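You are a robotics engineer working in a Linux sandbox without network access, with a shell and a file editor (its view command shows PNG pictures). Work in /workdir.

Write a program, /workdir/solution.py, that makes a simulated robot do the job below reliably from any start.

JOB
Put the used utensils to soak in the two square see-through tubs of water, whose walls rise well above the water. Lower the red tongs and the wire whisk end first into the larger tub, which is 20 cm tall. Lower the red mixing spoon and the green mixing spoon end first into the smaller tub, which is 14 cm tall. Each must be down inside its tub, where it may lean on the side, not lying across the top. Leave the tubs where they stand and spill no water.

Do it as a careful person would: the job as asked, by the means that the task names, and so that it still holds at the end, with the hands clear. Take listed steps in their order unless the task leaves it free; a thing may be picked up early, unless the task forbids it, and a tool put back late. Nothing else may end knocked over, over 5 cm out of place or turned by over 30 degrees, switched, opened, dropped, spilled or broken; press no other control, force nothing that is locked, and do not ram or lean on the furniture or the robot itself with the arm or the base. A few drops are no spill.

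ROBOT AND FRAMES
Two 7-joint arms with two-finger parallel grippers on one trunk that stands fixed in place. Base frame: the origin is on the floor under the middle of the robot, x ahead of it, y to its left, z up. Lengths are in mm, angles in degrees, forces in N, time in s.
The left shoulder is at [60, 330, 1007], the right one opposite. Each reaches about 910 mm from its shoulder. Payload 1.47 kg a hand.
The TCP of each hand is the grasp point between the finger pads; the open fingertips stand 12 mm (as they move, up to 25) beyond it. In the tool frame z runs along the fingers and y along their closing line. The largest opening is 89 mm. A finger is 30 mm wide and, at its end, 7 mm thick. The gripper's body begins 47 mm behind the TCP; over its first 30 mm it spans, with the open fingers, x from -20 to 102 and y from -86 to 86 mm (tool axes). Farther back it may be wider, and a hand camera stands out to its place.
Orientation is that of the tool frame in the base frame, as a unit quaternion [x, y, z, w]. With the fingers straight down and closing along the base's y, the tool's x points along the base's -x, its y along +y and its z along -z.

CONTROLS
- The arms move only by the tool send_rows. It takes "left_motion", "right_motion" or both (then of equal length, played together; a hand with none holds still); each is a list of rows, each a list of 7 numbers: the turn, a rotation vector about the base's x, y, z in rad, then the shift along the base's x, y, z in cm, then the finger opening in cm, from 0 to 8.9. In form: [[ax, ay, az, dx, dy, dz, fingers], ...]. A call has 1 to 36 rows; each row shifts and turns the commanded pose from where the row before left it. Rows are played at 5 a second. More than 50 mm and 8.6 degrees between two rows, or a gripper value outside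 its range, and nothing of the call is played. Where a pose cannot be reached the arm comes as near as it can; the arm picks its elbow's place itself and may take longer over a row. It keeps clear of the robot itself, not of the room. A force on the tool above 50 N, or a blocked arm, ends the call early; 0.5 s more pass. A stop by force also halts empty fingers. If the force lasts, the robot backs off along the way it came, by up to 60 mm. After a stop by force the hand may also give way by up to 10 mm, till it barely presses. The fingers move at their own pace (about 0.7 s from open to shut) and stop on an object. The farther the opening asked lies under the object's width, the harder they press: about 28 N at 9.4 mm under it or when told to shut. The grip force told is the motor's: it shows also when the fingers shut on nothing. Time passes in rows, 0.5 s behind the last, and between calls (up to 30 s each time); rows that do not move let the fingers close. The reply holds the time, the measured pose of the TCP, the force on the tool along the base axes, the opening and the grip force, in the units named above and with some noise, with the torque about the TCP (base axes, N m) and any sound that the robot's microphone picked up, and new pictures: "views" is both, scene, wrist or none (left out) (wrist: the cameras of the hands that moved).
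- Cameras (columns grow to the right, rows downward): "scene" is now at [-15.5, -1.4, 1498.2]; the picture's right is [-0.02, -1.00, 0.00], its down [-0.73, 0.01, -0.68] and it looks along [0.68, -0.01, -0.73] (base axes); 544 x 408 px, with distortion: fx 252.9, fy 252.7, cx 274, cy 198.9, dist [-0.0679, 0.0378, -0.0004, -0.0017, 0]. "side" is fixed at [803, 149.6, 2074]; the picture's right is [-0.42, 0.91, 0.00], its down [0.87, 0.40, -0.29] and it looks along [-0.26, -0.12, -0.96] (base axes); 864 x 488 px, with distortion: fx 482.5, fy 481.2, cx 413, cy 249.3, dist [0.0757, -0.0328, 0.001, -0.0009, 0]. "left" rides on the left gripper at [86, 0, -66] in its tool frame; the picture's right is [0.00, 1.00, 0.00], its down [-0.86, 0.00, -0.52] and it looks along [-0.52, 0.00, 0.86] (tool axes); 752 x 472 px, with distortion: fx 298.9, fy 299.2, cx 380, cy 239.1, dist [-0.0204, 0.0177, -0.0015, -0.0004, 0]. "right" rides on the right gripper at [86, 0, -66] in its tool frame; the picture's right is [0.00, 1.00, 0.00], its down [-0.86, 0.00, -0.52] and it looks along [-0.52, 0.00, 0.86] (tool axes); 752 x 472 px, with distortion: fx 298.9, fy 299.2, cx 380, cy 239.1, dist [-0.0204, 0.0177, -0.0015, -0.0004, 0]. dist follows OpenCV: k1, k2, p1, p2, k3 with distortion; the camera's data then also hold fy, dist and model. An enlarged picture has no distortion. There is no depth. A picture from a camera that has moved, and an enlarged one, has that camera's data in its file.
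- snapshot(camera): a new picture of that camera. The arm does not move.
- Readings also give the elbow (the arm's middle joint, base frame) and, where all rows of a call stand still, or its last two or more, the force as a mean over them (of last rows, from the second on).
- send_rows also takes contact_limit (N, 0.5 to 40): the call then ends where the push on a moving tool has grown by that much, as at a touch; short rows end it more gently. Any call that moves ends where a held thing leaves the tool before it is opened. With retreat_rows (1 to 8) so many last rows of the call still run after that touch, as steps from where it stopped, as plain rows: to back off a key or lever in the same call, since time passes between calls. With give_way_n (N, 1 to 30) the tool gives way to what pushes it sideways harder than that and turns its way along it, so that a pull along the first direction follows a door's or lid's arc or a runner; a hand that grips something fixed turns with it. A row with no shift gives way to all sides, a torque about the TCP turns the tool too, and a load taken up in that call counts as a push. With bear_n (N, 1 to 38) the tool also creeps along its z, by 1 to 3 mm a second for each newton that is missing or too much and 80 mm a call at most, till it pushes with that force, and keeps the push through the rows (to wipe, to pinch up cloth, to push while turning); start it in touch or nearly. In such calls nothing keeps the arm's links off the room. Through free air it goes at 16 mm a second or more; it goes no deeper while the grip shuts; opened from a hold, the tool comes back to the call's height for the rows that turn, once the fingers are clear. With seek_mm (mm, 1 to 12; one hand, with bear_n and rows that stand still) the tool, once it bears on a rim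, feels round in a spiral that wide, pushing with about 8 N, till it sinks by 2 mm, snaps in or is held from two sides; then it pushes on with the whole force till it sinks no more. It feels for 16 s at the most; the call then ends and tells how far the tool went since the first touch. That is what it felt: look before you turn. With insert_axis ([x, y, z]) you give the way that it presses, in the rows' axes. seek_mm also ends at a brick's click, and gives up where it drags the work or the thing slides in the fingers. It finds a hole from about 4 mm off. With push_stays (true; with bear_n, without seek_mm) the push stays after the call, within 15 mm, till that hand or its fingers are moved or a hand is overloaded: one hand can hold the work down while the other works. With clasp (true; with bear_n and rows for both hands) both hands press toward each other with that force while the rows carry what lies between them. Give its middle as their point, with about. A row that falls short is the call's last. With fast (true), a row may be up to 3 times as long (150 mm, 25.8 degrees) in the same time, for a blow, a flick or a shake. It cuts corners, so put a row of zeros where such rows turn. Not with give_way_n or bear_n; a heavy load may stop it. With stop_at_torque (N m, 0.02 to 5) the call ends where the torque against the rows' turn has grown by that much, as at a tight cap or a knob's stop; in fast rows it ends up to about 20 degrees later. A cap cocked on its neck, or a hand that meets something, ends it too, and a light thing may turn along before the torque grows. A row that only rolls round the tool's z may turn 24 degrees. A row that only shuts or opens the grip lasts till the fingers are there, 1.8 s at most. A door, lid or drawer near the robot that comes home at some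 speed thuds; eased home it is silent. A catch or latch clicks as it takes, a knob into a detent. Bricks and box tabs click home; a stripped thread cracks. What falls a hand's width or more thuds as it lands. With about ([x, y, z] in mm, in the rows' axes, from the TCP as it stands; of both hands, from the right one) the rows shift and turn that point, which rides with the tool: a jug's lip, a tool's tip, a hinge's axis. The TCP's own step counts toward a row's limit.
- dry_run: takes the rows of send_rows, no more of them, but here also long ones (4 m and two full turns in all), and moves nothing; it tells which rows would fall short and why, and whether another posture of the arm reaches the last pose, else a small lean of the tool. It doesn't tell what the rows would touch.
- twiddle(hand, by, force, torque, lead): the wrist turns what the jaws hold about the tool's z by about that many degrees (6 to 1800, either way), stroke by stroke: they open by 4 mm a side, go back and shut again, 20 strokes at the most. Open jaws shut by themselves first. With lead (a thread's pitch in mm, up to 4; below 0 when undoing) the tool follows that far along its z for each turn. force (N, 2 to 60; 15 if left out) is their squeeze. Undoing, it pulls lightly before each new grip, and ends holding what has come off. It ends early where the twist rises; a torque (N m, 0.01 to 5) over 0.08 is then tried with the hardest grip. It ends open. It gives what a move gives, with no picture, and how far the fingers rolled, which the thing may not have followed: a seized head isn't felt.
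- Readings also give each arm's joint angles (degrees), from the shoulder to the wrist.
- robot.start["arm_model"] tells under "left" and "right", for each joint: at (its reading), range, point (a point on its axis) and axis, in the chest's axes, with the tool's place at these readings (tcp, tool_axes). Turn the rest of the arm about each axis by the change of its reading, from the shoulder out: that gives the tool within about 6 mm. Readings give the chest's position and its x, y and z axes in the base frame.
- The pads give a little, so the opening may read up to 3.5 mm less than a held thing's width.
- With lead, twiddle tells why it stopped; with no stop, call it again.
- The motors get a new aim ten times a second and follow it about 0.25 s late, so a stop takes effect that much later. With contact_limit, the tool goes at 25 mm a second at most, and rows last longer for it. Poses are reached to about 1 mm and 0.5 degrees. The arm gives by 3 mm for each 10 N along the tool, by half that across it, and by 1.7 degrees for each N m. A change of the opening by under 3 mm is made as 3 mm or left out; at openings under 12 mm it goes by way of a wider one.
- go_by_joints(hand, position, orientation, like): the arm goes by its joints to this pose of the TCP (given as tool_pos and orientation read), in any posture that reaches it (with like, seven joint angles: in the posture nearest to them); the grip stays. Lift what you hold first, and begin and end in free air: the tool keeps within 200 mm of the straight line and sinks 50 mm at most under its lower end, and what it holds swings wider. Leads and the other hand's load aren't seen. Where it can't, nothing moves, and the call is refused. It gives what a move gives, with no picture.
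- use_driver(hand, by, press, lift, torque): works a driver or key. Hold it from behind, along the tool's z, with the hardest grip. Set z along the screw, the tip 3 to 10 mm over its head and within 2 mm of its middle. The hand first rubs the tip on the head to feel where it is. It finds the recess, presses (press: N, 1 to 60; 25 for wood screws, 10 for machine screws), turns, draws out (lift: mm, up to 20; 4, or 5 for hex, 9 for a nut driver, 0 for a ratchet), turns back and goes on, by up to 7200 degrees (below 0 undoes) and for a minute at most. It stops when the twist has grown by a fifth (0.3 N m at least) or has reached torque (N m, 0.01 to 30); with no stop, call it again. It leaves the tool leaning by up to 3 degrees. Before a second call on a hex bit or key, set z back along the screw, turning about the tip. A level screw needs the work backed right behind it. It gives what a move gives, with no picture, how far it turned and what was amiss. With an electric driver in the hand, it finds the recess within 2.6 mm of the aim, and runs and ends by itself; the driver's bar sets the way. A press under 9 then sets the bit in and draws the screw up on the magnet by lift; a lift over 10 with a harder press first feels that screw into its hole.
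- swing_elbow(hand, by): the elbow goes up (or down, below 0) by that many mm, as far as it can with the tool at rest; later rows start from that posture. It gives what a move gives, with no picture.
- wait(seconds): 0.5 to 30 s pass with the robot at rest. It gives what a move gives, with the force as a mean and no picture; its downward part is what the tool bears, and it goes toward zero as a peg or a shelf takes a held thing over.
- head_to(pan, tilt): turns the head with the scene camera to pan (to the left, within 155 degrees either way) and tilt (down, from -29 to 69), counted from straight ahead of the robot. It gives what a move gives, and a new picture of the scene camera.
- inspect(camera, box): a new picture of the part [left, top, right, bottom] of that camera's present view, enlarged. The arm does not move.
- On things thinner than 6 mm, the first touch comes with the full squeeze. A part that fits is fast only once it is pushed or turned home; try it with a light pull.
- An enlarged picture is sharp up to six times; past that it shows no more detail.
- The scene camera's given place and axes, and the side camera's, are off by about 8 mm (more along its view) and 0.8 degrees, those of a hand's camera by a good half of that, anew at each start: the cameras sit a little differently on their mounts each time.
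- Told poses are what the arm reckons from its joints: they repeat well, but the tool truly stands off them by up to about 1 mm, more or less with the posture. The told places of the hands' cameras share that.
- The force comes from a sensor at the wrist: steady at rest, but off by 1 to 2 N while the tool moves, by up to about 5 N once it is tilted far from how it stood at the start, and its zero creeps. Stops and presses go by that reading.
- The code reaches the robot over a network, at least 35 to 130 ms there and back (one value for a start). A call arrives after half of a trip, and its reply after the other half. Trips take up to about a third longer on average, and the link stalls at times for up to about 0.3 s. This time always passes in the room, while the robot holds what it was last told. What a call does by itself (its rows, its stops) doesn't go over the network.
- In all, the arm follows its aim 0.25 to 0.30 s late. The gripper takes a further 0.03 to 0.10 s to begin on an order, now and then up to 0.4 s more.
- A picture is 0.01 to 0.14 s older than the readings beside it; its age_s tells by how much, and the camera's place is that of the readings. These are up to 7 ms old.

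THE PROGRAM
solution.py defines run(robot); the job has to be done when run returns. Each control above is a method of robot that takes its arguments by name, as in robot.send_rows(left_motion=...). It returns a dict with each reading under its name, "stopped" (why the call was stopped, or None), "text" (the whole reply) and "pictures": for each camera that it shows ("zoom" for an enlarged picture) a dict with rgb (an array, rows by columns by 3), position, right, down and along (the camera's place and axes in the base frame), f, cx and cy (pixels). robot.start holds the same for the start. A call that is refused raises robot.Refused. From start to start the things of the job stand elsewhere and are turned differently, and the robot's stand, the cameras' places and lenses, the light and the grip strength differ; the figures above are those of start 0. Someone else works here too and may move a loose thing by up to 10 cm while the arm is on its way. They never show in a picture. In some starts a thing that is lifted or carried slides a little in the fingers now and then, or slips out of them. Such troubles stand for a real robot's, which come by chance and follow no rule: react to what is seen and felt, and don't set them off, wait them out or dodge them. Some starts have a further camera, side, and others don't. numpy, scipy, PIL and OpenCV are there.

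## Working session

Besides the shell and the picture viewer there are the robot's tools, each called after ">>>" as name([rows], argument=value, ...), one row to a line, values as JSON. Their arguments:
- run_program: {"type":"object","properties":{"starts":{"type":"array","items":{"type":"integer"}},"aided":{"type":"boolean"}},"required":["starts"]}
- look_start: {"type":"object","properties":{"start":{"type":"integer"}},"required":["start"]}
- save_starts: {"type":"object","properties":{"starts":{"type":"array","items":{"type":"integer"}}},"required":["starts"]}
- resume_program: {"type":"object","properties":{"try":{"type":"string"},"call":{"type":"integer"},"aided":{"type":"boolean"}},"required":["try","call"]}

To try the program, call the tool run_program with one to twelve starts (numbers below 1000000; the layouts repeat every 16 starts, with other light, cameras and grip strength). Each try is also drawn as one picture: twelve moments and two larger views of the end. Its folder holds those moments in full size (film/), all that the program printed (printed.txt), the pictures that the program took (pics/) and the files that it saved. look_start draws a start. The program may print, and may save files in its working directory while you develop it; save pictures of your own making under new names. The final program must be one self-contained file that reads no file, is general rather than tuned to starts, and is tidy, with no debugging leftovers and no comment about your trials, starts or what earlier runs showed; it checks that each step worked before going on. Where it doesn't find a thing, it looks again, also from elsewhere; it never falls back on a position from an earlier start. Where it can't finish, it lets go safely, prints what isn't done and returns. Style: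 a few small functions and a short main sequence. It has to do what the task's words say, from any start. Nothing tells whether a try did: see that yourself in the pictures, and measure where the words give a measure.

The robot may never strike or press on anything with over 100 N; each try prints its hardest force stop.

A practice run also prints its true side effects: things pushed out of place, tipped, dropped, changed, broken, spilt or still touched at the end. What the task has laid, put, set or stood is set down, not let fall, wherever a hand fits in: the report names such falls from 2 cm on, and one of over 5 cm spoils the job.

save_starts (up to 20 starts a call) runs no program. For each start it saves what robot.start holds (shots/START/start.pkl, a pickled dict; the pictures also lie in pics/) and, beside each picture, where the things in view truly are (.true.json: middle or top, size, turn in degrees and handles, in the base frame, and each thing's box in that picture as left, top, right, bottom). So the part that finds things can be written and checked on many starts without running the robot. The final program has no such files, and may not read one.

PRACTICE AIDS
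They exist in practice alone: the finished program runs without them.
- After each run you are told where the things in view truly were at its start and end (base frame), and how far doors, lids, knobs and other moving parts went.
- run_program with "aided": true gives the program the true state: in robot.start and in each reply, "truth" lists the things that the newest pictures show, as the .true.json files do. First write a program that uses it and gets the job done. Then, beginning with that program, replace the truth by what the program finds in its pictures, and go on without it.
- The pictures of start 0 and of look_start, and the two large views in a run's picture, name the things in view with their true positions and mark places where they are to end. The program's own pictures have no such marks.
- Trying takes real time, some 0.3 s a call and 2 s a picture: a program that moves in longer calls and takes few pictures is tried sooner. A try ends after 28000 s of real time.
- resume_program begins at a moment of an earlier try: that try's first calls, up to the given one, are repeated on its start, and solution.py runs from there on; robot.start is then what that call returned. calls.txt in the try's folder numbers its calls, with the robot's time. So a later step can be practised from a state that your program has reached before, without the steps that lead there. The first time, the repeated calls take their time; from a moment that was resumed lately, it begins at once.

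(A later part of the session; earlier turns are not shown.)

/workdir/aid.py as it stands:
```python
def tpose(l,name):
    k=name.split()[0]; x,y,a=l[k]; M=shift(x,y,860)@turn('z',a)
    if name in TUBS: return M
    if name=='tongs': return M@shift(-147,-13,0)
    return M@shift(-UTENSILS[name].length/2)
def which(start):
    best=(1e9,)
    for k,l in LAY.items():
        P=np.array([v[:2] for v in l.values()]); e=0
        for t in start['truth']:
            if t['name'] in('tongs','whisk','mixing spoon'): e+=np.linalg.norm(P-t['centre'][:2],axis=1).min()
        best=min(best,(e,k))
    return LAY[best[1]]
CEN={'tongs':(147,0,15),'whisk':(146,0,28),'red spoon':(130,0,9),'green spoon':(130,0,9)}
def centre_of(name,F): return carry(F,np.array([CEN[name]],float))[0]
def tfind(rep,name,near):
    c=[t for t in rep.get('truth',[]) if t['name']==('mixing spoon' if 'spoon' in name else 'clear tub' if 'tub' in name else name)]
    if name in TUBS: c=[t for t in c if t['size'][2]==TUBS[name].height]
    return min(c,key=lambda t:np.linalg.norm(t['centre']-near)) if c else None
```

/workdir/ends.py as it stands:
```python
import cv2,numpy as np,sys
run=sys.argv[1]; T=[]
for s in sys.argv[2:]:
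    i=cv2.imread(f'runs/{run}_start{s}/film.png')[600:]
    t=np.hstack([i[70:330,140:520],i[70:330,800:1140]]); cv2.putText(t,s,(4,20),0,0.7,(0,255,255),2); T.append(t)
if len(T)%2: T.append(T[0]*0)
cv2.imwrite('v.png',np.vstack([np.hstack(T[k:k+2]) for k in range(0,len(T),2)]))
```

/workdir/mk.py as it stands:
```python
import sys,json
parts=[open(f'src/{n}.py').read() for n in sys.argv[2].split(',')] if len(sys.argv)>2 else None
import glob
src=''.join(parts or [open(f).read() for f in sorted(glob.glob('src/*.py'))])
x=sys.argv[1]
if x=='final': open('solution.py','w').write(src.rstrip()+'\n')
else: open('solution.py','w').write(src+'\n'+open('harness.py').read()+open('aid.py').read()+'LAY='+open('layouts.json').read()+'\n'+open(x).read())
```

```bash
cd /workdir && cat src/d_plan.py; cat s.sh s2.sh
```

```text
# ---------------------------------------------------------------- planning

HOVER, OVER_RIM = 120, 35
ALL_ROLLS = (-2.4, -1.8, -1, 0, 1, 1.8, 2.4)
GYRATION = 85  # the radius about its balance at which the table's friction acts on a utensil
# act is "soak", "slide" or "nudge"; hold is the tool's pose in the utensil's frame; joints is the posture
# over it; path is the way of that frame.
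Plan = namedtuple("Plan", "cost name act arm opening hold joints path")
NO_PLAN = Plan(np.inf, *[None] * 7)


def cramped(room, wish, least):
    """A cost for having less room than wished for; endless under the least that will do."""
    return np.where(room < least, np.inf, ((wish - room).clip(0) / (wish - least)) ** 2)


def draw(costs, count):
    """Indices drawn at random, the cheap ones most often."""
    if not np.isfinite(costs).any():
        raise Trouble("there is no way to do it")
    odds = np.exp(costs.min() - costs)
    return RANDOM.choice(len(costs), count, p=odds / odds.sum())


def sweep(arm, joints, paths, opening, name):
    """Follow paths of tool poses from postures: the last postures, and the costs of the worst steps."""
    joints, worst = np.broadcast_to(joints, (len(paths), 7)).copy(), np.zeros(len(paths))
    for tools in paths.swapaxes(0, 1):
        live = np.isfinite(worst)
        if live.any():
            moved, reached = arm.inverse(tools[live], joints[live])
            cost = (off_middle(moved) ** 12).sum(1) + (np.abs(moved - joints[live]).max(1) / 0.7) ** 4
            cost += cramped(arm.rooms(moved, np.broadcast_to(opening, len(paths))[live], name), 28, 9)
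            joints[live], worst[live] = moved, np.where(reached, np.maximum(worst[live], cost), np.inf)
    return joints, worst


def reach_costs(arm, tools):
    """Rough costs of reaching tool poses, by the wrist's distance from the shoulder."""
    wrist = norm(tools[:, :3, 3] - 240 * tools[:, :3, 2] - arm.points[1])
    return cramped(np.minimum(wrist - 300, 720 - wrist), 60, 0)


def rises(tools, heights):
    """Paths upward from tool poses, in the plane between the fingers."""
    up = unit(np.eye(3)[2] - tools[..., :3, 1] * tools[..., 2:3, 1])
    return pose(columns(heights) * up[..., None, :]) @ tools[..., None, :, :]


def grasps(name, places, tilts, rolls=(-1, 0, 1)):
    """Holds that pinch a utensil just over the table, the openings for them, and their costs."""
    utensil = UTENSILS[name]
    along, tilt, roll, flip = grid(places, tilts, rolls, (0, 180))
    aside, _, radius = section(name, along + np.c_[[-15, 15]])
    openings = (2 * (aside + radius).max(0) + 28).clip(0, OPEN)
    holds = spine(name, along) @ turn("x", roll * utensil.roll) @ turn("y", 180 - tilt) @ turn("z", flip)
    lowest = np.min([carry(holds, fingertips(width))[..., 2] for width in (22, 44, openings)], (0, 2))
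    sink, slant = (1 - lowest) / holds[:, 2, 2], np.radians(np.abs(tilt))
    bite = (sink + fingertips(22)[0, 2]) * np.cos(slant) + 15 * np.sin(slant)
    bite -= aside.mean(0) * np.sin(np.radians(np.abs(roll) * utensil.roll))
    costs = np.where(tilt < 0, tilt / 12, (tilt - 15) / 45) ** 2 + roll ** 2 + cramped(bite, 5, 2.5)
    costs += (utensil.weight * (along - utensil.balance) / 200) ** 2 + 3 * (along > utensil.grip[2])
    return holds @ shift(z=sink), openings, costs


def picks(arm, name, tools, openings):
    """Postures at grasping tool poses and over them, and the costs of picking there; more where it was often tried."""
    low, reached = arm.inverse(tools)
    high, costs = sweep(arm, low, rises(tools, np.linspace(0, HOVER, 4)), openings, name)
    repeats = sum(norm(tools[:, :3, 3] - place) < 40 for place in arm.world.tried)
    return low, high, np.where(reached, costs + 2 * np.maximum(repeats - 1, 0), np.inf)


def closing_costs(arm, name, tools):
    """The costs of the room that the fingers have as they close; they must not catch the wall of a tub."""
    rooms = [arm.world.hand_room(tools, opening, [name, arm.side]) for opening in (22, 44, 66)]
    return cramped(np.min(rooms, 0), 20, 2)


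def leanings(name, inset, rolls):
    """Poses in its tub's frame of a utensil that stands on the floor and passes so far from the rim."""
    tub = TUBS[UTENSILS[name].tub]
    x, y, side, roll = grid(*[np.linspace(-1, 1, 7) * (tub.foot - inset - 6)] * 2,
                            np.radians(np.arange(0, 360, 15)), rolls)
    way = columns(np.cos(side), np.sin(side), 0)
    rim = way * (tub.rim - inset) / np.abs(way).max(1, keepdims=True) ** 0.75
    down = unit(columns(x, y, 25 - tub.height) - rim)
    across = unit(np.cross(down, way))
    outward = ((down * way).sum(1) < -0.15) & (np.abs(np.cross(down, way)[:, 2]) < 0.25)
    frames = pose(columns(x, y, 0), columns(down, across, np.cross(down, across)))
    frames = (frames @ turn("x", roll) @ np.linalg.inv(head_of(name)))[outward]
    return shift(z=4 - bottom(placed(frames, balls_of(name)))) @ frames


def stands(world, name):
    return world.poses[UTENSILS[name].tub] @ leanings(name, 28, np.arange(0, 360, 15))


def stand_costs(world, name, frames):
    """The costs of the room on the way down to these poses; in the large tub, keep to one wall."""
    heights = np.linspace(0, TUBS[UTENSILS[name].tub].height, 6)
    balls = placed(shift(z=heights) @ frames[:, None], balls_of(name, 18))
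    costs = cramped(world.room(balls, UTENSILS).min((1, 2)), 22, 7)
    costs += cramped(world.room(balls, [name]).min((1, 2)), 12, -10)
    return costs + (UTENSILS[name].tub == "large tub") * (norm(frames[:, :2, 0]) / 0.35) ** 2


def release_costs(arm, name, frames, holds, openings):
    """The costs of letting go at these poses: the hand's room, its reach, and the twist on the grip."""
    tools, utensil = frames @ holds, UTENSILS[name]
    lever = (frames @ spine(name, utensil.balance) - tools)[:, :3, 3]
    torque = utensil.weight * np.cross(lever, tools[:, :3, 1])[:, 2]
    costs = cramped(arm.world.hand_room(tools, openings, [name, arm.side]), 28, 10) + (torque / 70) ** 4
    return costs + reach_costs(arm, tools) + cramped(-tools[:, 2, 2], 0.3, 0)


def over_rim(name, frames):
    return shift(z=TUBS[UTENSILS[name].tub].height + OVER_RIM) @ frames


def retreats(tools):
    """Tool paths back from a utensil that was let go, and upward."""
    back = tools @ shift(z=-70)
    return np.stack([tools @ shift(z=-35), back, shift(z=60) @ back], -3)


def lowerings(name, tools):
    """Tool paths from over the rim down to these poses, and away again."""
    over = over_rim(name, tools)
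    return np.concatenate([over[:, None], blend(over, tools, 4), retreats(tools)], 1)


def raisings(arm, name, frames):
    """Paths of a utensil: tipped up about its working end, lifted, and carried to over these poses.

    The whisk would swing in the fingers, so the table bears its head until it is upright.
    The light spoons hardly swing, and may go part of the way while they are tipped.
    """
    world, head, count = arm.world, head_of(name), len(frames)
    start, end = world.poses[name] @ head, over_rim(name, frames) @ head
    first = shift(z=RANDOM.choice([0] if name == "whisk" else [20, 20, 120, 220], count)) @ start
    nearer = ("spoon" in name) * RANDOM.uniform(-0.2, 1, (count, 1)).clip(0) * (end - first)[:, :3, 3] * (1, 1, 0)
    swing = arm.bearing(start[:3, 3]) - arm.bearing(end[:, :3, 3])
    swing = np.degrees(swing) * RANDOM.uniform(0, 1.5, count) + RANDOM.normal(0, 25, count)
    rising = blend(first, pose(first[:, :3, 3] + nearer, (turn("z", swing) @ end)[:, :3, :3]), 10)
    sunk = world.table - bottom(placed(rising @ np.linalg.inv(head), balls_of(name)))
    rising = shift(z=sunk.clip(0) + np.linspace(1, 10, 10)) @ rising
    high = shift(z=RANDOM.choice([0, 0, 50, 100], count)) @ end
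    lifted = shift(z=high[:, 2, 3] - rising[:, -1, 2, 3]) @ rising[:, -1]
    legs = [blend(start, first, 3), rising, blend(rising[:, -1], lifted, 3), blend(lifted, high, 6), end[:, None]]
    return np.concatenate(legs, 1) @ np.linalg.inv(head)


def load_costs(world, name, paths):
    """The costs of the room that a carried utensil has along its paths."""
    room = world.room(placed(paths, balls_of(name, 20)), [name]).min(2)
    at_first = world.room(placed(world.poses[name], balls_of(name, 20)), [name]).min()
    return cramped(room, 30, min(8, at_first - 3)).mean(1) * 2


def fall_costs(world, name, paths):
    """The costs of carrying a utensil high and upright near the table's edge; dropped there, it may bounce off."""
    paths = paths @ spine(name, UTENSILS[name].balance)
    runs = np.maximum(norm(np.diff(paths[..., :3, 3], axis=1)), 280 * norm(np.diff(paths[..., :3, :3], axis=1)).max(-1))
    risks = (paths[..., 2, 3] - world.table) * paths[..., 2, 0] ** 2 * ramp(world.overhang(paths), -400, 0)
    return (runs * risks[:, 1:]).sum(1) / 80000


def plan_soak(arm, name):
    """The cheapest way found for an arm to take a utensil from the table to over its tub."""
    world = arm.world
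    holds, openings, costs = grasps(name, np.linspace(*UTENSILS[name].grip[:2], 5), np.arange(-15, 46, 5))
    if is_standing(world.poses[name]):
        openings = (openings + 24).clip(0, OPEN)
        costs += closing_costs(arm, name, world.poses[name] @ holds)
    low, high, pick_costs = picks(arm, name, world.poses[name] @ holds, openings)
    hold = draw((costs + pick_costs) / 2, 9000)
    frames = RANDOM.permutation(stands(world, name))[:2500]
    in_tub = stand_costs(world, name, frames)
    stand = draw(in_tub / 2, len(hold))
    costs = (costs + pick_costs)[hold] + in_tub[stand]
    costs += release_costs(arm, name, frames[stand], holds[hold], openings[hold])
    tried = np.unique(draw(costs / 2, 1500))
    tools = frames[stand[tried]] @ holds[hold[tried]]
    reached = arm.inverse(tools)[1] & arm.inverse(over_rim(name, tools))[1]
    tried = tried[draw(np.where(reached, costs[tried] / 2, np.inf), 3000)]
    paths = raisings(arm, name, frames[stand[tried]])
    loads, falls = load_costs(world, name, paths), fall_costs(world, name, paths)
    ways = np.unique(draw(4 * loads + 1.5 * falls, 1200))
    tried, paths, hold = tried[ways], paths[ways], hold[tried[ways]]
    tools = np.concatenate([paths @ holds[hold, None], lowerings(name, frames[stand[tried]] @ holds[hold])], 1)
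    costs = costs[tried] + loads[ways] + sweep(arm, low[hold], tools, openings[hold], name)[1]
    best = (costs + 3 * loads[ways] + falls[ways]).argmin()
    hold = hold[best]
    return Plan(costs[best], name, "soak", arm, openings[hold], holds[hold], high[hold], paths[best])


def plan_lowering(plan, hold, shunned):
    """The pose in its tub for a utensil that hangs over it, with its head away from shunned poses."""
    arm, name, head = plan.arm, plan.name, head_of(plan.name)
    frames = stands(arm.world, name)
    costs = (norm(twist(arm.at, frames @ hold)) / 0.6) ** 2
    for frame in shunned:
        costs += cramped(norm(((frames - frame) @ head)[:, :2, 3]), 50, 15)
    tried = costs.argsort()[:2000]
    frames, costs = frames[tried], costs[tried]
    costs += stand_costs(arm.world, name, frames) + release_costs(arm, name, frames, hold, plan.opening)
    tried = costs.argsort()[:300]
    frames, costs = frames[tried], costs[tried]
    tools = np.concatenate([blend(arm.at, over_rim(name, frames @ hold), 3), lowerings(name, frames @ hold)], 1)
    costs += sweep(arm, arm.joints, tools, plan.opening, name)[1]
    if not np.isfinite(costs.min()):
        raise Trouble("there is no way down into the tub")
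    return frames[costs.argmin()]


def spots(arm, name, count=1500):
    """Poses on the table near a utensil, and the costs of its lying there."""
    world, middle = arm.world, shift(UTENSILS[name].length / 2)
    x, y, yaw = RANDOM.normal(0, (110, 110, 70), (count, 3)).T
    frames = world.poses[name] @ middle @ shift(x, y) @ turn("z", yaw) @ np.linalg.inv(middle)
    costs = cramped(-world.overhang(frames), 20, -10) + np.hypot(x, y) / 300 + np.abs(yaw) / 200
    costs += cramped(world.room(placed(frames, balls_of(name)), [name]).min(1), 60, 15)
    frames, costs = frames[np.isfinite(costs)], costs[np.isfinite(costs)]
    holds, openings, _ = grasps(name, UTENSILS[name].grip[:1], (25,), (0,))
    ease = [picks(arm, name, frames @ hold, openings[0] + 30)[2].clip(0, 3) for hold in holds]
    return frames, costs + np.min(ease, 0) + np.mean(ease, 0) / 3


def plan_slide(arm, name):
    """A way to move a utensil over the table to where it is easier to take; the cost includes that."""
    world, start, utensil = arm.world, arm.world.poses[name], UTENSILS[name]
    holds, openings, costs = grasps(name, np.arange(*utensil.grip[::3], 12.5), np.arange(-60, 46, 7.5), ALL_ROLLS)
    low, high, pick_costs = picks(arm, name, start @ holds, openings)
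    ends, end_costs = spots(arm, name)
    hold, end = draw(costs + pick_costs, 500), draw(end_costs, 500)
    balanced = utensil.weight * np.abs(holds[hold, 0, 3] - utensil.balance) < 50
    lift = shift(z=np.where(balanced, RANDOM.choice([6, 80], len(hold)), 6))
    grip = shift(holds[hold, 0, 3])
    across = blend(lift @ start @ grip, lift @ ends[end] @ grip, 10) @ np.linalg.inv(grip)[:, None]
    paths = np.concatenate([(lift @ start)[:, None], across, ends[end, None]], 1)
    tools = np.concatenate([paths @ holds[hold, None], rises(ends[end] @ holds[hold], (40, 80))], 1)
    costs = (costs + pick_costs)[hold] + load_costs(world, name, paths)
    costs += sweep(arm, low[hold], tools, openings[hold], name)[1]
    costs += cramped(-world.overhang(paths).max(1), 0, min(-30, -10 - world.overhang(start)))
    plans = [NO_PLAN]
    for i in (costs + end_costs[end]).argsort()[:3]:
        world.poses[name] = ends[end[i]]
        cost = costs[i] / 3 + min(best_plan(plan_soak, [arm], name).cost, 10 + end_costs[end[i]])
        plans.append(Plan(cost, name, "slide", arm, openings[hold[i]], holds[hold[i]], high[hold[i]], paths[i]))
    world.poses[name] = start
    return min(plans, key=lambda plan: plan.cost)


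def nudges(name, count):
    """Random pushes across a utensil, in its frame: the tool's pose, its shift, the utensil's end pose, the cost."""
    utensil = UTENSILS[name]
    along, gap, far, yaw = RANDOM.uniform((12, 8, 30, 0), (utensil.length - 12, 50, 100, 360), (count, 4)).T
    way, lean = RANDOM.choice([-1, 1], count), RANDOM.uniform(-1, 1, (count, 3)) * (1, 1, 0)
    aside, height, radius = section(name, along)
    tools = spin(lean) @ turn("z", yaw) @ turn("y", 180)
    tips = carry(tools, fingertips(0))
    beside = shift(along, -way * (aside + radius + gap), RANDOM.uniform(2, 0.7 * height))
    tools = beside @ pose(-tips[range(count), tips[..., 2].argmin(1)]) @ tools
    lever = along - utensil.balance
    rate = way * far / (lever ** 2 + GYRATION ** 2)
    ends = shift(utensil.balance, rate * GYRATION ** 2) @ turn("z", np.degrees(rate * lever)) @ shift(-utensil.balance)
    return tools, shift(y=way * (gap + far)), ends, norm(lean) ** 2 + gap / 50


def lying_costs(arm, name, frames):
    """Rough costs of a utensil's lying at these poses: far from an arm, near other things, or off the table."""
    reach = norm((frames @ shift(UTENSILS[name].balance))[:, :3, 3] - arm.points[1])
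    room = arm.world.room(placed(frames, balls_of(name, 30)), [name, arm.side])
    costs = 12 * (cramped(1000 - reach, 300, 0) + cramped(room, 110, -60).mean(1))
    return costs + cramped(-arm.world.overhang(frames), 20, -10)


def pinch_costs(arm, name, frames):
    """How hard it is to pinch a utensil that lies at these poses."""
    holds, openings, _ = grasps(name, np.linspace(*UTENSILS[name].grip[::2], 3), (-20, 20))
    costs = picks(arm, name, (frames[:, None] @ holds).reshape(-1, 4, 4), np.tile(openings + 10, len(frames)))[2]
    costs = costs.clip(0, 8).reshape(len(frames), -1)
    return costs.min(1) + costs.mean(1) + lying_costs(arm, name, frames)


def plan_nudge(arm, name):
    """A push with the shut fingers that makes a utensil easier to pinch."""
    world, start = arm.world, arm.world.poses[name]
    holds, pushes, ends, costs = nudges(name, 60000)
    costs += reach_costs(arm, start @ holds)
    tried = np.unique(draw(costs / 2, 20000))
    holds, pushes, ends, costs = holds[tried], pushes[tried], start @ ends[tried], costs[tried]
    costs += cramped(world.hand_room(start @ holds, 0, [arm.side]), 12, 4) + lying_costs(arm, name, ends)
    tried = np.unique(draw(costs / 2, 1500))
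    holds, ends, paths = holds[tried], ends[tried], blend(start, start @ pushes[tried], 5)
    low, high, pick_costs = picks(arm, name, start @ holds, 0)
    tools = np.concatenate([paths @ holds[:, None], rises(paths[:, -1] @ holds, (40, 80))], 1)
    costs = costs[tried] + pick_costs + sweep(arm, low, tools, 0, name)[1]
    tried = np.unique(draw(costs / 2, 60))
    after = pinch_costs(arm, name, ends[tried])
    costs = np.where(after < pinch_costs(arm, name, start[None]) - 0.5, costs[tried] + after, np.inf)
    best = tried[costs.argmin()]
    return Plan(costs.min(), name, "nudge", arm, 0, holds[best], high[best], paths[best])


def best_plan(planner, arms, name):
    plans = [NO_PLAN]
    for arm in arms:
        with suppress(Trouble):
            plans.append(planner(arm, name))
    return min(plans, key=lambda plan: plan.cost)


def choose_plan(arms, names, easy):
    """The first plan that is easy enough for one of these utensils, or else the cheapest.

    Only where there is none is a utensil nudged, or may the hand come close to other things.
    One that stands is never slid or nudged.
    """
    world = arms[0].world
    for margin, planners in product((4, -5), ((plan_soak, plan_slide), (plan_nudge,))):
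        world.margin, plans = margin, []
        for name, planner in product(names, planners):
            plans.append(best_plan(plan_soak if is_standing(world.poses[name]) else planner, arms, name))
            if plans[-1].cost < easy:
                break
        best = min(plans, key=lambda plan: plan.cost)
        if np.isfinite(best.cost):
            return best
    raise Trouble("there is no way to take the " + " or the ".join(names))


#!/bin/bash
# summary of a run: s.sh 012 [starts]
r=$1; shift; for d in $( [ $# = 0 ] && ls -d runs/${r}_start* || for s in "$@"; do echo runs/${r}_start$s; done ); do echo -n "${d#*start}: "; grep -v '^#' $d/dbg.txt | grep -vE 'LOCATE|PICKED|LIKE|CALIB|All four' | cut -c5-100 | sed -E 's/ spoon//; s/PLAN (..)[a-z]* (.)[a-z]* tub ([0-9.]+).*/| \1\/\2 \3/;  s/PLAN (..)[a-z]* (.)[a-z]* slide ([0-9.]+).*/| \1\/\2 slide \3/; s/PLAN tipped tongs (.)[a-z]* ([a-z]+) ([0-9.]+).*/| TIPPED\/\1 \2 \3/; s/PLAN (..)[a-z]* (.)[a-z]* nudge ([0-9.]+).*/| \1\/\2 NUDGE \3/; s/HOLD [a-z ]+ swing (\S+) slide (\S+).*/H\1,\2/; s/,-?0$//; s/LOWERING.*/L/; s/DOWN /D/; s/SOAKING [a-z]+ (.)[a-z]+ .*/\1/; s/PRINT the .* row ([0-9]+).*held thing.*/SLIP\1/; s/PRINT the handle.*/MOVED/; s/PRINT/!!/; s/CPU.*wall/|/' | tr '\n' ' ' | tr -s ' '; echo; done
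#!/bin/bash
r=$1; shift; for d in $( [ $# = 0 ] && ls -d runs/${r}_start* || for s in "$@"; do echo runs/${r}_start$s; done ); do echo "== ${d#*start}"; grep -v '^#' $d/dbg.txt | grep -vE 'LOCATE|PICKED|LIKE|CALIB|All four|HOLD|LOWERING|testdrop|CPU' | cut -c5-110 | sed -E 's/ spoon//; s/\[ +/[/g; s/\.\]/]/g; s/\. +/ /g; s/PLAN tipped tongs (.)[a-z]* ([a-z]+) ([0-9.]+).*/| TI \2/; s/PLAN (..)[a-z]* (.)[a-z]* ([a-z]+) ([0-9.]+).*/| \1 \3/; s/DOWN /D/; s/SOAKING [a-z ]+ (.)[a-z]+ .*/\1/; s/PRINT the .* row ([0-9]+).*held thing.*/SLIP\1/; s/PRINT the handle.*/MOVED/; s/PRINT the fingers missed.*/MISS/; s/PRINT the fingers did not.*/NOTDOWN/; s/PRINT no .*to be seen.*/NOTSEEN/; s/PRINT/!!/; s/ALOFT [a-z]+ ([0-9.]+) (\[[^]]*\]) x (\[[^]]*\]).*/A\1\2/; s/TESTLEAN [a-z]+ (\[[^]]*\]).*/LEAN\1/; s/TESTDROP [a-z]+ head/DROP/; s/tubdist /d/' | tr '\n' ' ' | tr -s ' '; echo; done
```

```bash
cd /workdir && python3 mk.py x8.py && python3 -c "import solution"
```

```text
(no output)
```

>>> run_program(starts=[235,236,237,238,239,243], aided=true)

```text
start 235: the program ran to its end; ended at 583 s after 258 calls; force stops 0; side effects: none; picture: runs/036_start235/film.png
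truly, at the start (base frame, mm): tongs middle [652.0, 264.0, 875.0], turned 5.0 degrees; whisk middle [592.0, 477.0, 888.0], turned 84.0 degrees; mixing spoon middle [514.0, -221.0, 869.0], turned -3.0 degrees; mixing spoon middle [455.0, -361.0, 869.0], turned 160.0 degrees; clear tub middle [511.0, 106.0, 960.0], turned 14.0 degrees
truly, at the end (base frame, mm): tongs middle [464.0, 97.0, 995.0], turned -63.0 degrees; whisk middle [465.0, 162.0, 1008.0], turned -47.0 degrees; mixing spoon middle [514.0, -221.0, 869.0], turned -3.0 degrees; mixing spoon middle [455.0, -361.0, 869.0], turned 160.0 degrees
All four utensils are soaking.

start 236: the program ran to its end; ended at 699 s after 276 calls; force stops 0; side effects: none; picture: runs/036_start236/film.png
truly, at the start (base frame, mm): tongs middle [645.0, 275.0, 875.0], turned 0.0 degrees; whisk middle [645.0, 400.0, 888.0], turned -156.0 degrees; mixing spoon middle [589.0, -253.0, 869.0], turned -171.0 degrees; mixing spoon middle [690.0, -386.0, 869.0], turned 24.0 degrees
truly, at the end (base frame, mm): tongs middle [726.0, 130.0, 993.0], turned -18.0 degrees; whisk middle [732.0, 74.0, 1010.0], turned 71.0 degrees; mixing spoon middle [589.0, -253.0, 869.0], turned -171.0 degrees; mixing spoon middle [690.0, -386.0, 869.0], turned 24.0 degrees
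All four utensils are soaking.

start 237: the program ran to its end; ended at 768 s after 350 calls; force stops 0; side effects: none; picture: runs/036_start237/film.png
truly, at the start (base frame, mm): tongs middle [587.0, 309.0, 875.0], turned -172.0 degrees; whisk middle [550.0, 645.0, 888.0], turned -98.0 degrees; mixing spoon middle [532.0, -80.0, 869.0], turned 85.0 degrees; mixing spoon middle [762.0, -303.0, 869.0], turned 177.0 degrees
truly, at the end (base frame, mm): tongs middle [650.0, 111.0, 995.0], turned 76.0 degrees; whisk middle [702.0, 177.0, 990.0], turned -77.0 degrees; mixing spoon middle [532.0, -80.0, 869.0], turned 85.0 degrees; tub top [668.0, -40.0, 864.0], turned -85.0 degrees; mixing spoon middle [762.0, -303.0, 869.0], turned 177.0 degrees
All four utensils are soaking.

start 238: the program ran to its end; ended at 699 s after 324 calls; force stops 0; side effects: none; picture: runs/036_start238/film.png
truly, at the start (base frame, mm): tongs middle [535.0, 355.0, 875.0], turned 5.0 degrees; whisk middle [555.0, 607.0, 888.0], turned -68.0 degrees; mixing spoon middle [560.0, -190.0, 869.0], turned 0.0 degrees; mixing spoon middle [674.0, -262.0, 869.0], turned 177.0 degrees; clear tub middle [601.0, -33.0, 930.0], turned 90.0 degrees
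truly, at the end (base frame, mm): tongs middle [622.0, 107.0, 999.0], turned 98.0 degrees; whisk middle [595.0, 128.0, 1006.0], turned 84.0 degrees; mixing spoon middle [560.0, -190.0, 869.0], turned 0.0 degrees; mixing spoon middle [674.0, -262.0, 869.0], turned 177.0 degrees
All four utensils are soaking.

start 239: the program ran to its end; ended at 710 s after 316 calls; force stops 0; side effects: none; picture: runs/036_start239/film.png
truly, at the start (base frame, mm): tongs middle [624.0, 263.0, 875.0], turned 12.0 degrees; whisk middle [549.0, 592.0, 888.0], turned 150.0 degrees; mixing spoon middle [624.0, -244.0, 869.0], turned 0.0 degrees; mixing spoon middle [639.0, -388.0, 869.0], turned 28.0 degrees
truly, at the end (base frame, mm): tongs middle [584.0, 147.0, 1000.0], turned -28.0 degrees; whisk middle [648.0, 51.0, 999.0], turned 151.0 degrees; mixing spoon middle [624.0, -244.0, 869.0], turned 0.0 degrees; mixing spoon middle [639.0, -388.0, 869.0], turned 28.0 degrees
All four utensils are soaking.

start 243: the program ran to its end; ended at 719 s after 326 calls; force stops 0; side effects: none; picture: runs/036_start243/film.png
truly, at the start (base frame, mm): tongs middle [811.0, 197.0, 875.0], turned 1.0 degrees; whisk middle [666.0, 436.0, 888.0], turned -74.0 degrees; mixing spoon middle [610.0, -290.0, 869.0], turned 0.0 degrees; mixing spoon middle [635.0, -425.0, 869.0], turned -150.0 degrees
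truly, at the end (base frame, mm): tongs middle [549.0, 93.0, 999.0], turned -70.0 degrees; whisk middle [511.0, 29.0, 986.0], turned 16.0 degrees; mixing spoon middle [610.0, -290.0, 869.0], turned 0.0 degrees; mixing spoon middle [635.0, -425.0, 869.0], turned -150.0 degrees
All four utensils are soaking.
```

```bash
cd /workdir && ./s2.sh 036; python3 mk.py final; awk 'length>120' src/*.py; python3 -c "import solution"; python3 ends.py 036 235 236 237 238 239 243
```

```text
== 235
| to slide | to tub LEAN[499 243 991] F A0.19[485 220 993] A0.22[483 237 979] | to tub D+2 T | wh tub LEAN[495 229 996] SLIP15 F | wh tub D+1 T 
== 236
| to tub LEAN[636 161 992] !! the left hand did not get there: out of reach F | to tub !! there is no way down into the tub F | to slide | to tub D+7 T | wh slide | wh tub DROP [546 146 269] d218 F | wh slide | wh tub D+2 T 
== 237
| to tub LEAN[593 127 1001] F A0.30[588 112 990] A0.24[590 107 986] | to tub D-6 T | wh slide | wh tub LEAN[585 188 992] T A0.60[572 199 996] A0.57[574 199 992] | wh tub D-4 T 
== 238
| to slide MISS | to tub LEAN[515 245 1001] F A0.34[511 242 988] A0.29[519 239 988] | to tub D-1 T | wh tub LEAN[527 118 1009] T A0.58[493 107 1005] A0.49[506 107 1001] | wh tub D-1 T 
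== 239
| to tub LEAN[568 211 994] F A0.18[577 219 989] A0.26[577 228 981] | to tub D-3 T | wh slide | wh tub DROP [508 609 39] d525 F | wh slide | wh tub D+1 T 
== 243
| to slide MOVED | to slide | to tub DROP [764 151 142] d237 F A0.11[815 167 991] A0.26[810 172 993] | to tub D-2 T | wh tub DROP [724 346 35] d335 F LOST large tub | wh tub D+9 T 
```

View /workdir/v.png

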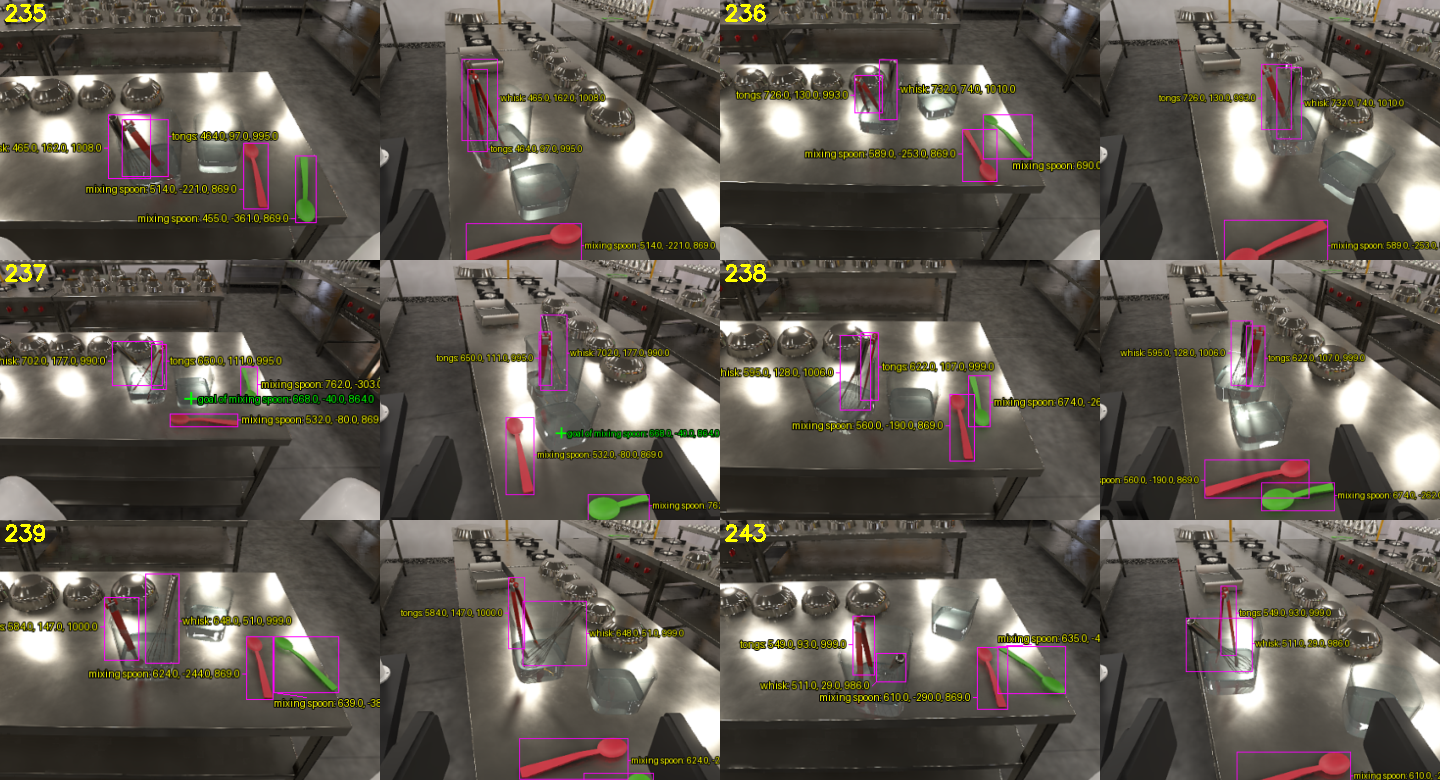

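>>> run_program(starts=[244,245,246,247,248,249,250,251,252,253,254,255])

```text
start 244: the program ran to its end; ended at 604 s after 259 calls; force stops 0; side effects: none; picture: runs/037_start244/film.png
truly, at the start (base frame, mm): tongs middle [610.0, 260.0, 875.0], turned 13.0 degrees; whisk middle [693.0, 517.0, 888.0], turned 13.0 degrees; mixing spoon middle [466.0, -191.0, 869.0], turned -111.0 degrees; mixing spoon middle [707.0, -387.0, 869.0], turned 29.0 degrees; clear tub middle [546.0, 90.0, 960.0], turned -104.0 degrees
truly, at the end (base frame, mm): tongs middle [538.0, 36.0, 999.0], turned 58.0 degrees; whisk middle [563.0, 136.0, 997.0], turned -88.0 degrees; mixing spoon middle [689.0, -104.0, 951.0], turned -123.0 degrees; mixing spoon middle [646.0, -110.0, 960.0], turned 24.0 degrees
the handle of the tongs is not where it was
All four utensils are soaking.

start 245: the program ran to its end; ended at 566 s after 243 calls; force stops 0; side effects: none; picture: runs/037_start245/film.png
truly, at the start (base frame, mm): tongs middle [671.0, 261.0, 875.0], turned 177.0 degrees; whisk middle [607.0, 464.0, 888.0], turned -81.0 degrees; mixing spoon middle [508.0, -246.0, 868.0], turned 0.0 degrees; mixing spoon middle [728.0, -321.0, 869.0], turned 92.0 degrees; clear tub middle [582.0, -102.0, 930.0], turned 110.0 degrees; clear tub middle [654.0, 131.0, 960.0], turned 179.0 degrees
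truly, at the end (base frame, mm): tongs middle [675.0, 155.0, 1008.0], turned -103.0 degrees; whisk middle [588.0, 130.0, 1008.0], turned -20.0 degrees; mixing spoon middle [575.0, -123.0, 951.0], turned 69.0 degrees; mixing spoon middle [548.0, -134.0, 962.0], turned 89.0 degrees
All four utensils are soaking.

start 246: the program ran to its end; ended at 453 s after 199 calls; force stops 0; side effects: none; picture: runs/037_start246/film.png
truly, at the start (base frame, mm): tongs middle [493.0, 119.0, 875.0], turned 80.0 degrees; whisk middle [806.0, 364.0, 888.0], turned 88.0 degrees; mixing spoon middle [560.0, -290.0, 869.0], turned 0.0 degrees; mixing spoon middle [578.0, -434.0, 869.0], turned 168.0 degrees
truly, at the end (base frame, mm): tongs middle [598.0, 44.0, 999.0], turned 42.0 degrees; whisk middle [649.0, 98.0, 995.0], turned -66.0 degrees; mixing spoon middle [773.0, -211.0, 955.0], turned -8.0 degrees; mixing spoon middle [820.0, -238.0, 951.0], turned 158.0 degrees
All four utensils are soaking.

start 247: the program ran to its end; ended at 463 s after 206 calls; force stops 0; side effects: none; picture: runs/037_start247/film.png
truly, at the start (base frame, mm): tongs middle [662.0, 232.0, 875.0], turned -176.0 degrees; whisk middle [715.0, 404.0, 888.0], turned 20.0 degrees; mixing spoon middle [561.0, -275.0, 869.0], turned 1.0 degrees; mixing spoon middle [782.0, -385.0, 869.0], turned 13.0 degrees; clear tub middle [496.0, 91.0, 960.0], turned 3.0 degrees; clear tub middle [611.0, -100.0, 930.0], turned 179.0 degrees
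truly, at the end (base frame, mm): tongs middle [447.0, 83.0, 998.0], turned 35.0 degrees; whisk middle [497.0, 150.0, 1003.0], turned -67.0 degrees; mixing spoon middle [628.0, -114.0, 951.0], turned 138.0 degrees; mixing spoon middle [641.0, -104.0, 958.0], turned 143.0 degrees
All four utensils are soaking.

start 248: the program ran to its end; ended at 460 s after 216 calls; force stops 0; side effects: none; picture: runs/037_start248/film.png
truly, at the start (base frame, mm): tongs middle [663.0, 343.0, 875.0], turned -6.0 degrees; whisk middle [687.0, 481.0, 888.0], turned -161.0 degrees; mixing spoon middle [668.0, -215.0, 869.0], turned -4.0 degrees; mixing spoon middle [664.0, -320.0, 869.0], turned -163.0 degrees; clear tub middle [636.0, 149.0, 960.0], turned 94.0 degrees; clear tub middle [633.0, -49.0, 930.0], turned -80.0 degrees
truly, at the end (base frame, mm): tongs middle [584.0, 133.0, 999.0], turned 50.0 degrees; whisk middle [649.0, 206.0, 1003.0], turned -75.0 degrees; mixing spoon middle [609.0, -76.0, 961.0], turned 4.0 degrees; mixing spoon middle [631.0, -1.0, 973.0], turned -84.0 degrees
All four utensils are soaking.

start 249: the program ran to its end; ended at 384 s after 182 calls; force stops 0; side effects: none; picture: runs/037_start249/film.png
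truly, at the start (base frame, mm): tongs middle [595.0, 224.0, 875.0], turned 0.0 degrees; whisk middle [712.0, 333.0, 888.0], turned -10.0 degrees; mixing spoon middle [736.0, -248.0, 869.0], turned 91.0 degrees; mixing spoon middle [592.0, -453.0, 869.0], turned 18.0 degrees; clear tub middle [565.0, -156.0, 930.0], turned -98.0 degrees; clear tub middle [596.0, 83.0, 960.0], turned 163.0 degrees
truly, at the end (base frame, mm): tongs middle [593.0, 30.0, 998.0], turned 73.0 degrees; whisk middle [589.0, 120.0, 1009.0], turned -78.0 degrees; mixing spoon middle [590.0, -126.0, 957.0], turned -163.0 degrees; mixing spoon middle [585.0, -139.0, 957.0], turned -127.0 degrees
All four utensils are soaking.

start 250: the program ran to its end; ended at 452 s after 214 calls; force stops 0; side effects: none; picture: runs/037_start250/film.png
truly, at the start (base frame, mm): tongs middle [652.0, 233.0, 875.0], turned 3.0 degrees; whisk middle [653.0, 533.0, 888.0], turned 36.0 degrees; mixing spoon middle [512.0, -344.0, 869.0], turned 174.0 degrees; mixing spoon middle [533.0, -474.0, 869.0], turned -3.0 degrees; clear tub middle [478.0, 78.0, 960.0], turned -82.0 degrees
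truly, at the end (base frame, mm): tongs middle [539.0, 75.0, 1005.0], turned -123.0 degrees; whisk middle [440.0, 94.0, 990.0], turned -64.0 degrees; mixing spoon middle [580.0, -169.0, 958.0], turned -125.0 degrees; mixing spoon middle [598.0, -228.0, 956.0], turned 96.0 degrees
All four utensils are soaking.

start 251: the program ran to its end; ended at 699 s after 329 calls; force stops 0; side effects: none; picture: runs/037_start251/film.png
truly, at the start (base frame, mm): tongs middle [652.0, 264.0, 875.0], turned 5.0 degrees; whisk middle [592.0, 477.0, 888.0], turned 84.0 degrees; mixing spoon middle [514.0, -221.0, 869.0], turned -3.0 degrees; mixing spoon middle [455.0, -361.0, 869.0], turned 160.0 degrees; clear tub middle [511.0, 106.0, 960.0], turned 14.0 degrees; clear tub middle [580.0, -100.0, 930.0], turned -90.0 degrees
truly, at the end (base frame, mm): tongs middle [549.0, 133.0, 1007.0], turned -70.0 degrees; whisk middle [467.0, 100.0, 996.0], turned 0.0 degrees; mixing spoon middle [610.0, -120.0, 956.0], turned 118.0 degrees; mixing spoon middle [566.0, -72.0, 959.0], turned -100.0 degrees
the left hand did not get there: stopped in row 36 (left hand): the held thing left the tool; the commanded pose is now the measured one
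the right hand did not get there: stopped in row 4 (right hand): the held thing left the tool; the commanded pose is now the measured one
All four utensils are soaking.

start 252: the program ran to its end; ended at 630 s after 309 calls; force stops 0; side effects: none; picture: runs/037_start252/film.png
truly, at the start (base frame, mm): tongs middle [645.0, 275.0, 875.0], turned 0.0 degrees; whisk middle [645.0, 400.0, 888.0], turned -156.0 degrees; mixing spoon middle [589.0, -253.0, 869.0], turned -171.0 degrees; mixing spoon middle [690.0, -386.0, 869.0], turned 24.0 degrees
truly, at the end (base frame, mm): tongs middle [792.0, 124.0, 989.0], turned 178.0 degrees; whisk middle [708.0, 129.0, 998.0], turned -81.0 degrees; mixing spoon middle [872.0, -117.0, 956.0], turned -131.0 degrees; mixing spoon middle [815.0, -112.0, 960.0], turned 16.0 degrees
the left hand did not get there: stopped in row 18 (left hand): the held thing left the tool; the commanded pose is now the measured one
the handle of the green spoon is not where it was
All four utensils are soaking.

start 253: the program ran to its end; ended at 637 s after 280 calls; force stops 0; side effects: none; picture: runs/037_start253/film.png
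truly, at the start (base frame, mm): tongs middle [587.0, 309.0, 875.0], turned -172.0 degrees; whisk middle [550.0, 645.0, 888.0], turned -98.0 degrees; mixing spoon middle [532.0, -80.0, 869.0], turned 85.0 degrees; mixing spoon middle [762.0, -303.0, 869.0], turned 177.0 degrees
truly, at the end (base frame, mm): tongs middle [734.0, 130.0, 992.0], turned 150.0 degrees; whisk middle [652.0, 93.0, 1008.0], turned 54.0 degrees; mixing spoon middle [691.0, -68.0, 957.0], turned 156.0 degrees; mixing spoon middle [699.0, -29.0, 961.0], turned -177.0 degrees
the handle of the tongs is not where it was
All four utensils are soaking.

start 254: the program ran to its end; ended at 404 s after 188 calls; force stops 0; side effects: none; picture: runs/037_start254/film.png
truly, at the start (base frame, mm): tongs middle [535.0, 355.0, 875.0], turned 5.0 degrees; whisk middle [555.0, 607.0, 888.0], turned -68.0 degrees; mixing spoon middle [560.0, -190.0, 869.0], turned 0.0 degrees; mixing spoon middle [674.0, -262.0, 869.0], turned 177.0 degrees; clear tub middle [601.0, -33.0, 930.0], turned 90.0 degrees
truly, at the end (base frame, mm): tongs middle [624.0, 112.0, 997.0], turned 140.0 degrees; whisk middle [549.0, 167.0, 1001.0], turned -4.0 degrees; mixing spoon middle [580.0, -52.0, 953.0], turned 54.0 degrees; mixing spoon middle [622.0, -18.0, 953.0], turned -130.0 degrees
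the handle of the whisk is not where it was
All four utensils are soaking.

start 255: the program ran to its end; ended at 802 s after 369 calls; force stops 0; side effects: none; picture: runs/037_start255/film.png
truly, at the start (base frame, mm): tongs middle [624.0, 263.0, 875.0], turned 12.0 degrees; whisk middle [549.0, 592.0, 888.0], turned 150.0 degrees; mixing spoon middle [624.0, -244.0, 869.0], turned 0.0 degrees; mixing spoon middle [639.0, -388.0, 869.0], turned 28.0 degrees; clear tub middle [630.0, 100.0, 960.0], turned -90.0 degrees
truly, at the end (base frame, mm): tongs middle [594.0, 158.0, 999.0], turned -71.0 degrees; whisk middle [639.0, 65.0, 999.0], turned 172.0 degrees; mixing spoon middle [770.0, -102.0, 956.0], turned 49.0 degrees; mixing spoon middle [825.0, -112.0, 959.0], turned 160.0 degrees
the handle of the tongs is not where it was
the left hand did not get there: stopped in row 19 (left hand): the held thing left the tool; the commanded pose is now the measured one
go_by_joints was refused: it found no way there; nothing moved
the fingers did not come down beside the tongs
the left hand did not get there: stopped in row 23 (left hand): the held thing left the tool; the commanded pose is now the measured one
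All four utensils are soaking.
```

```bash
cd /workdir && cp solution.py solution_v10_final.py && cat ends.py && python3 ends.py 037 244 245 246 247 248 249 && cp v.png v1.png && python3 ends.py 037 250 251 252 253 254 255 && cp v.png v2.png; ls runs/037_start255; cat runs/037_start255/printed.txt
```

```text
import cv2,numpy as np,sys
run=sys.argv[1]; T=[]
for s in sys.argv[2:]:
    i=cv2.imread(f'runs/{run}_start{s}/film.png')[600:]
    t=np.hstack([i[70:330,140:520],i[70:330,800:1140]]); cv2.putText(t,s,(4,20),0,0.7,(0,255,255),2); T.append(t)
if len(T)%2: T.append(T[0]*0)
cv2.imwrite('v.png',np.vstack([np.hstack(T[k:k+2]) for k in range(0,len(T),2)]))
calls.txt
film
film.png
pics
printed.txt
solution.py
the handle of the tongs is not where it was
the left hand did not get there: stopped in row 19 (left hand): the held thing left the tool; the commanded pose is now the measured one
go_by_joints was refused: it found no way there; nothing moved
the fingers did not come down beside the tongs
the left hand did not get there: stopped in row 23 (left hand): the held thing left the tool; the commanded pose is now the measured one
All four utensils are soaking.
```

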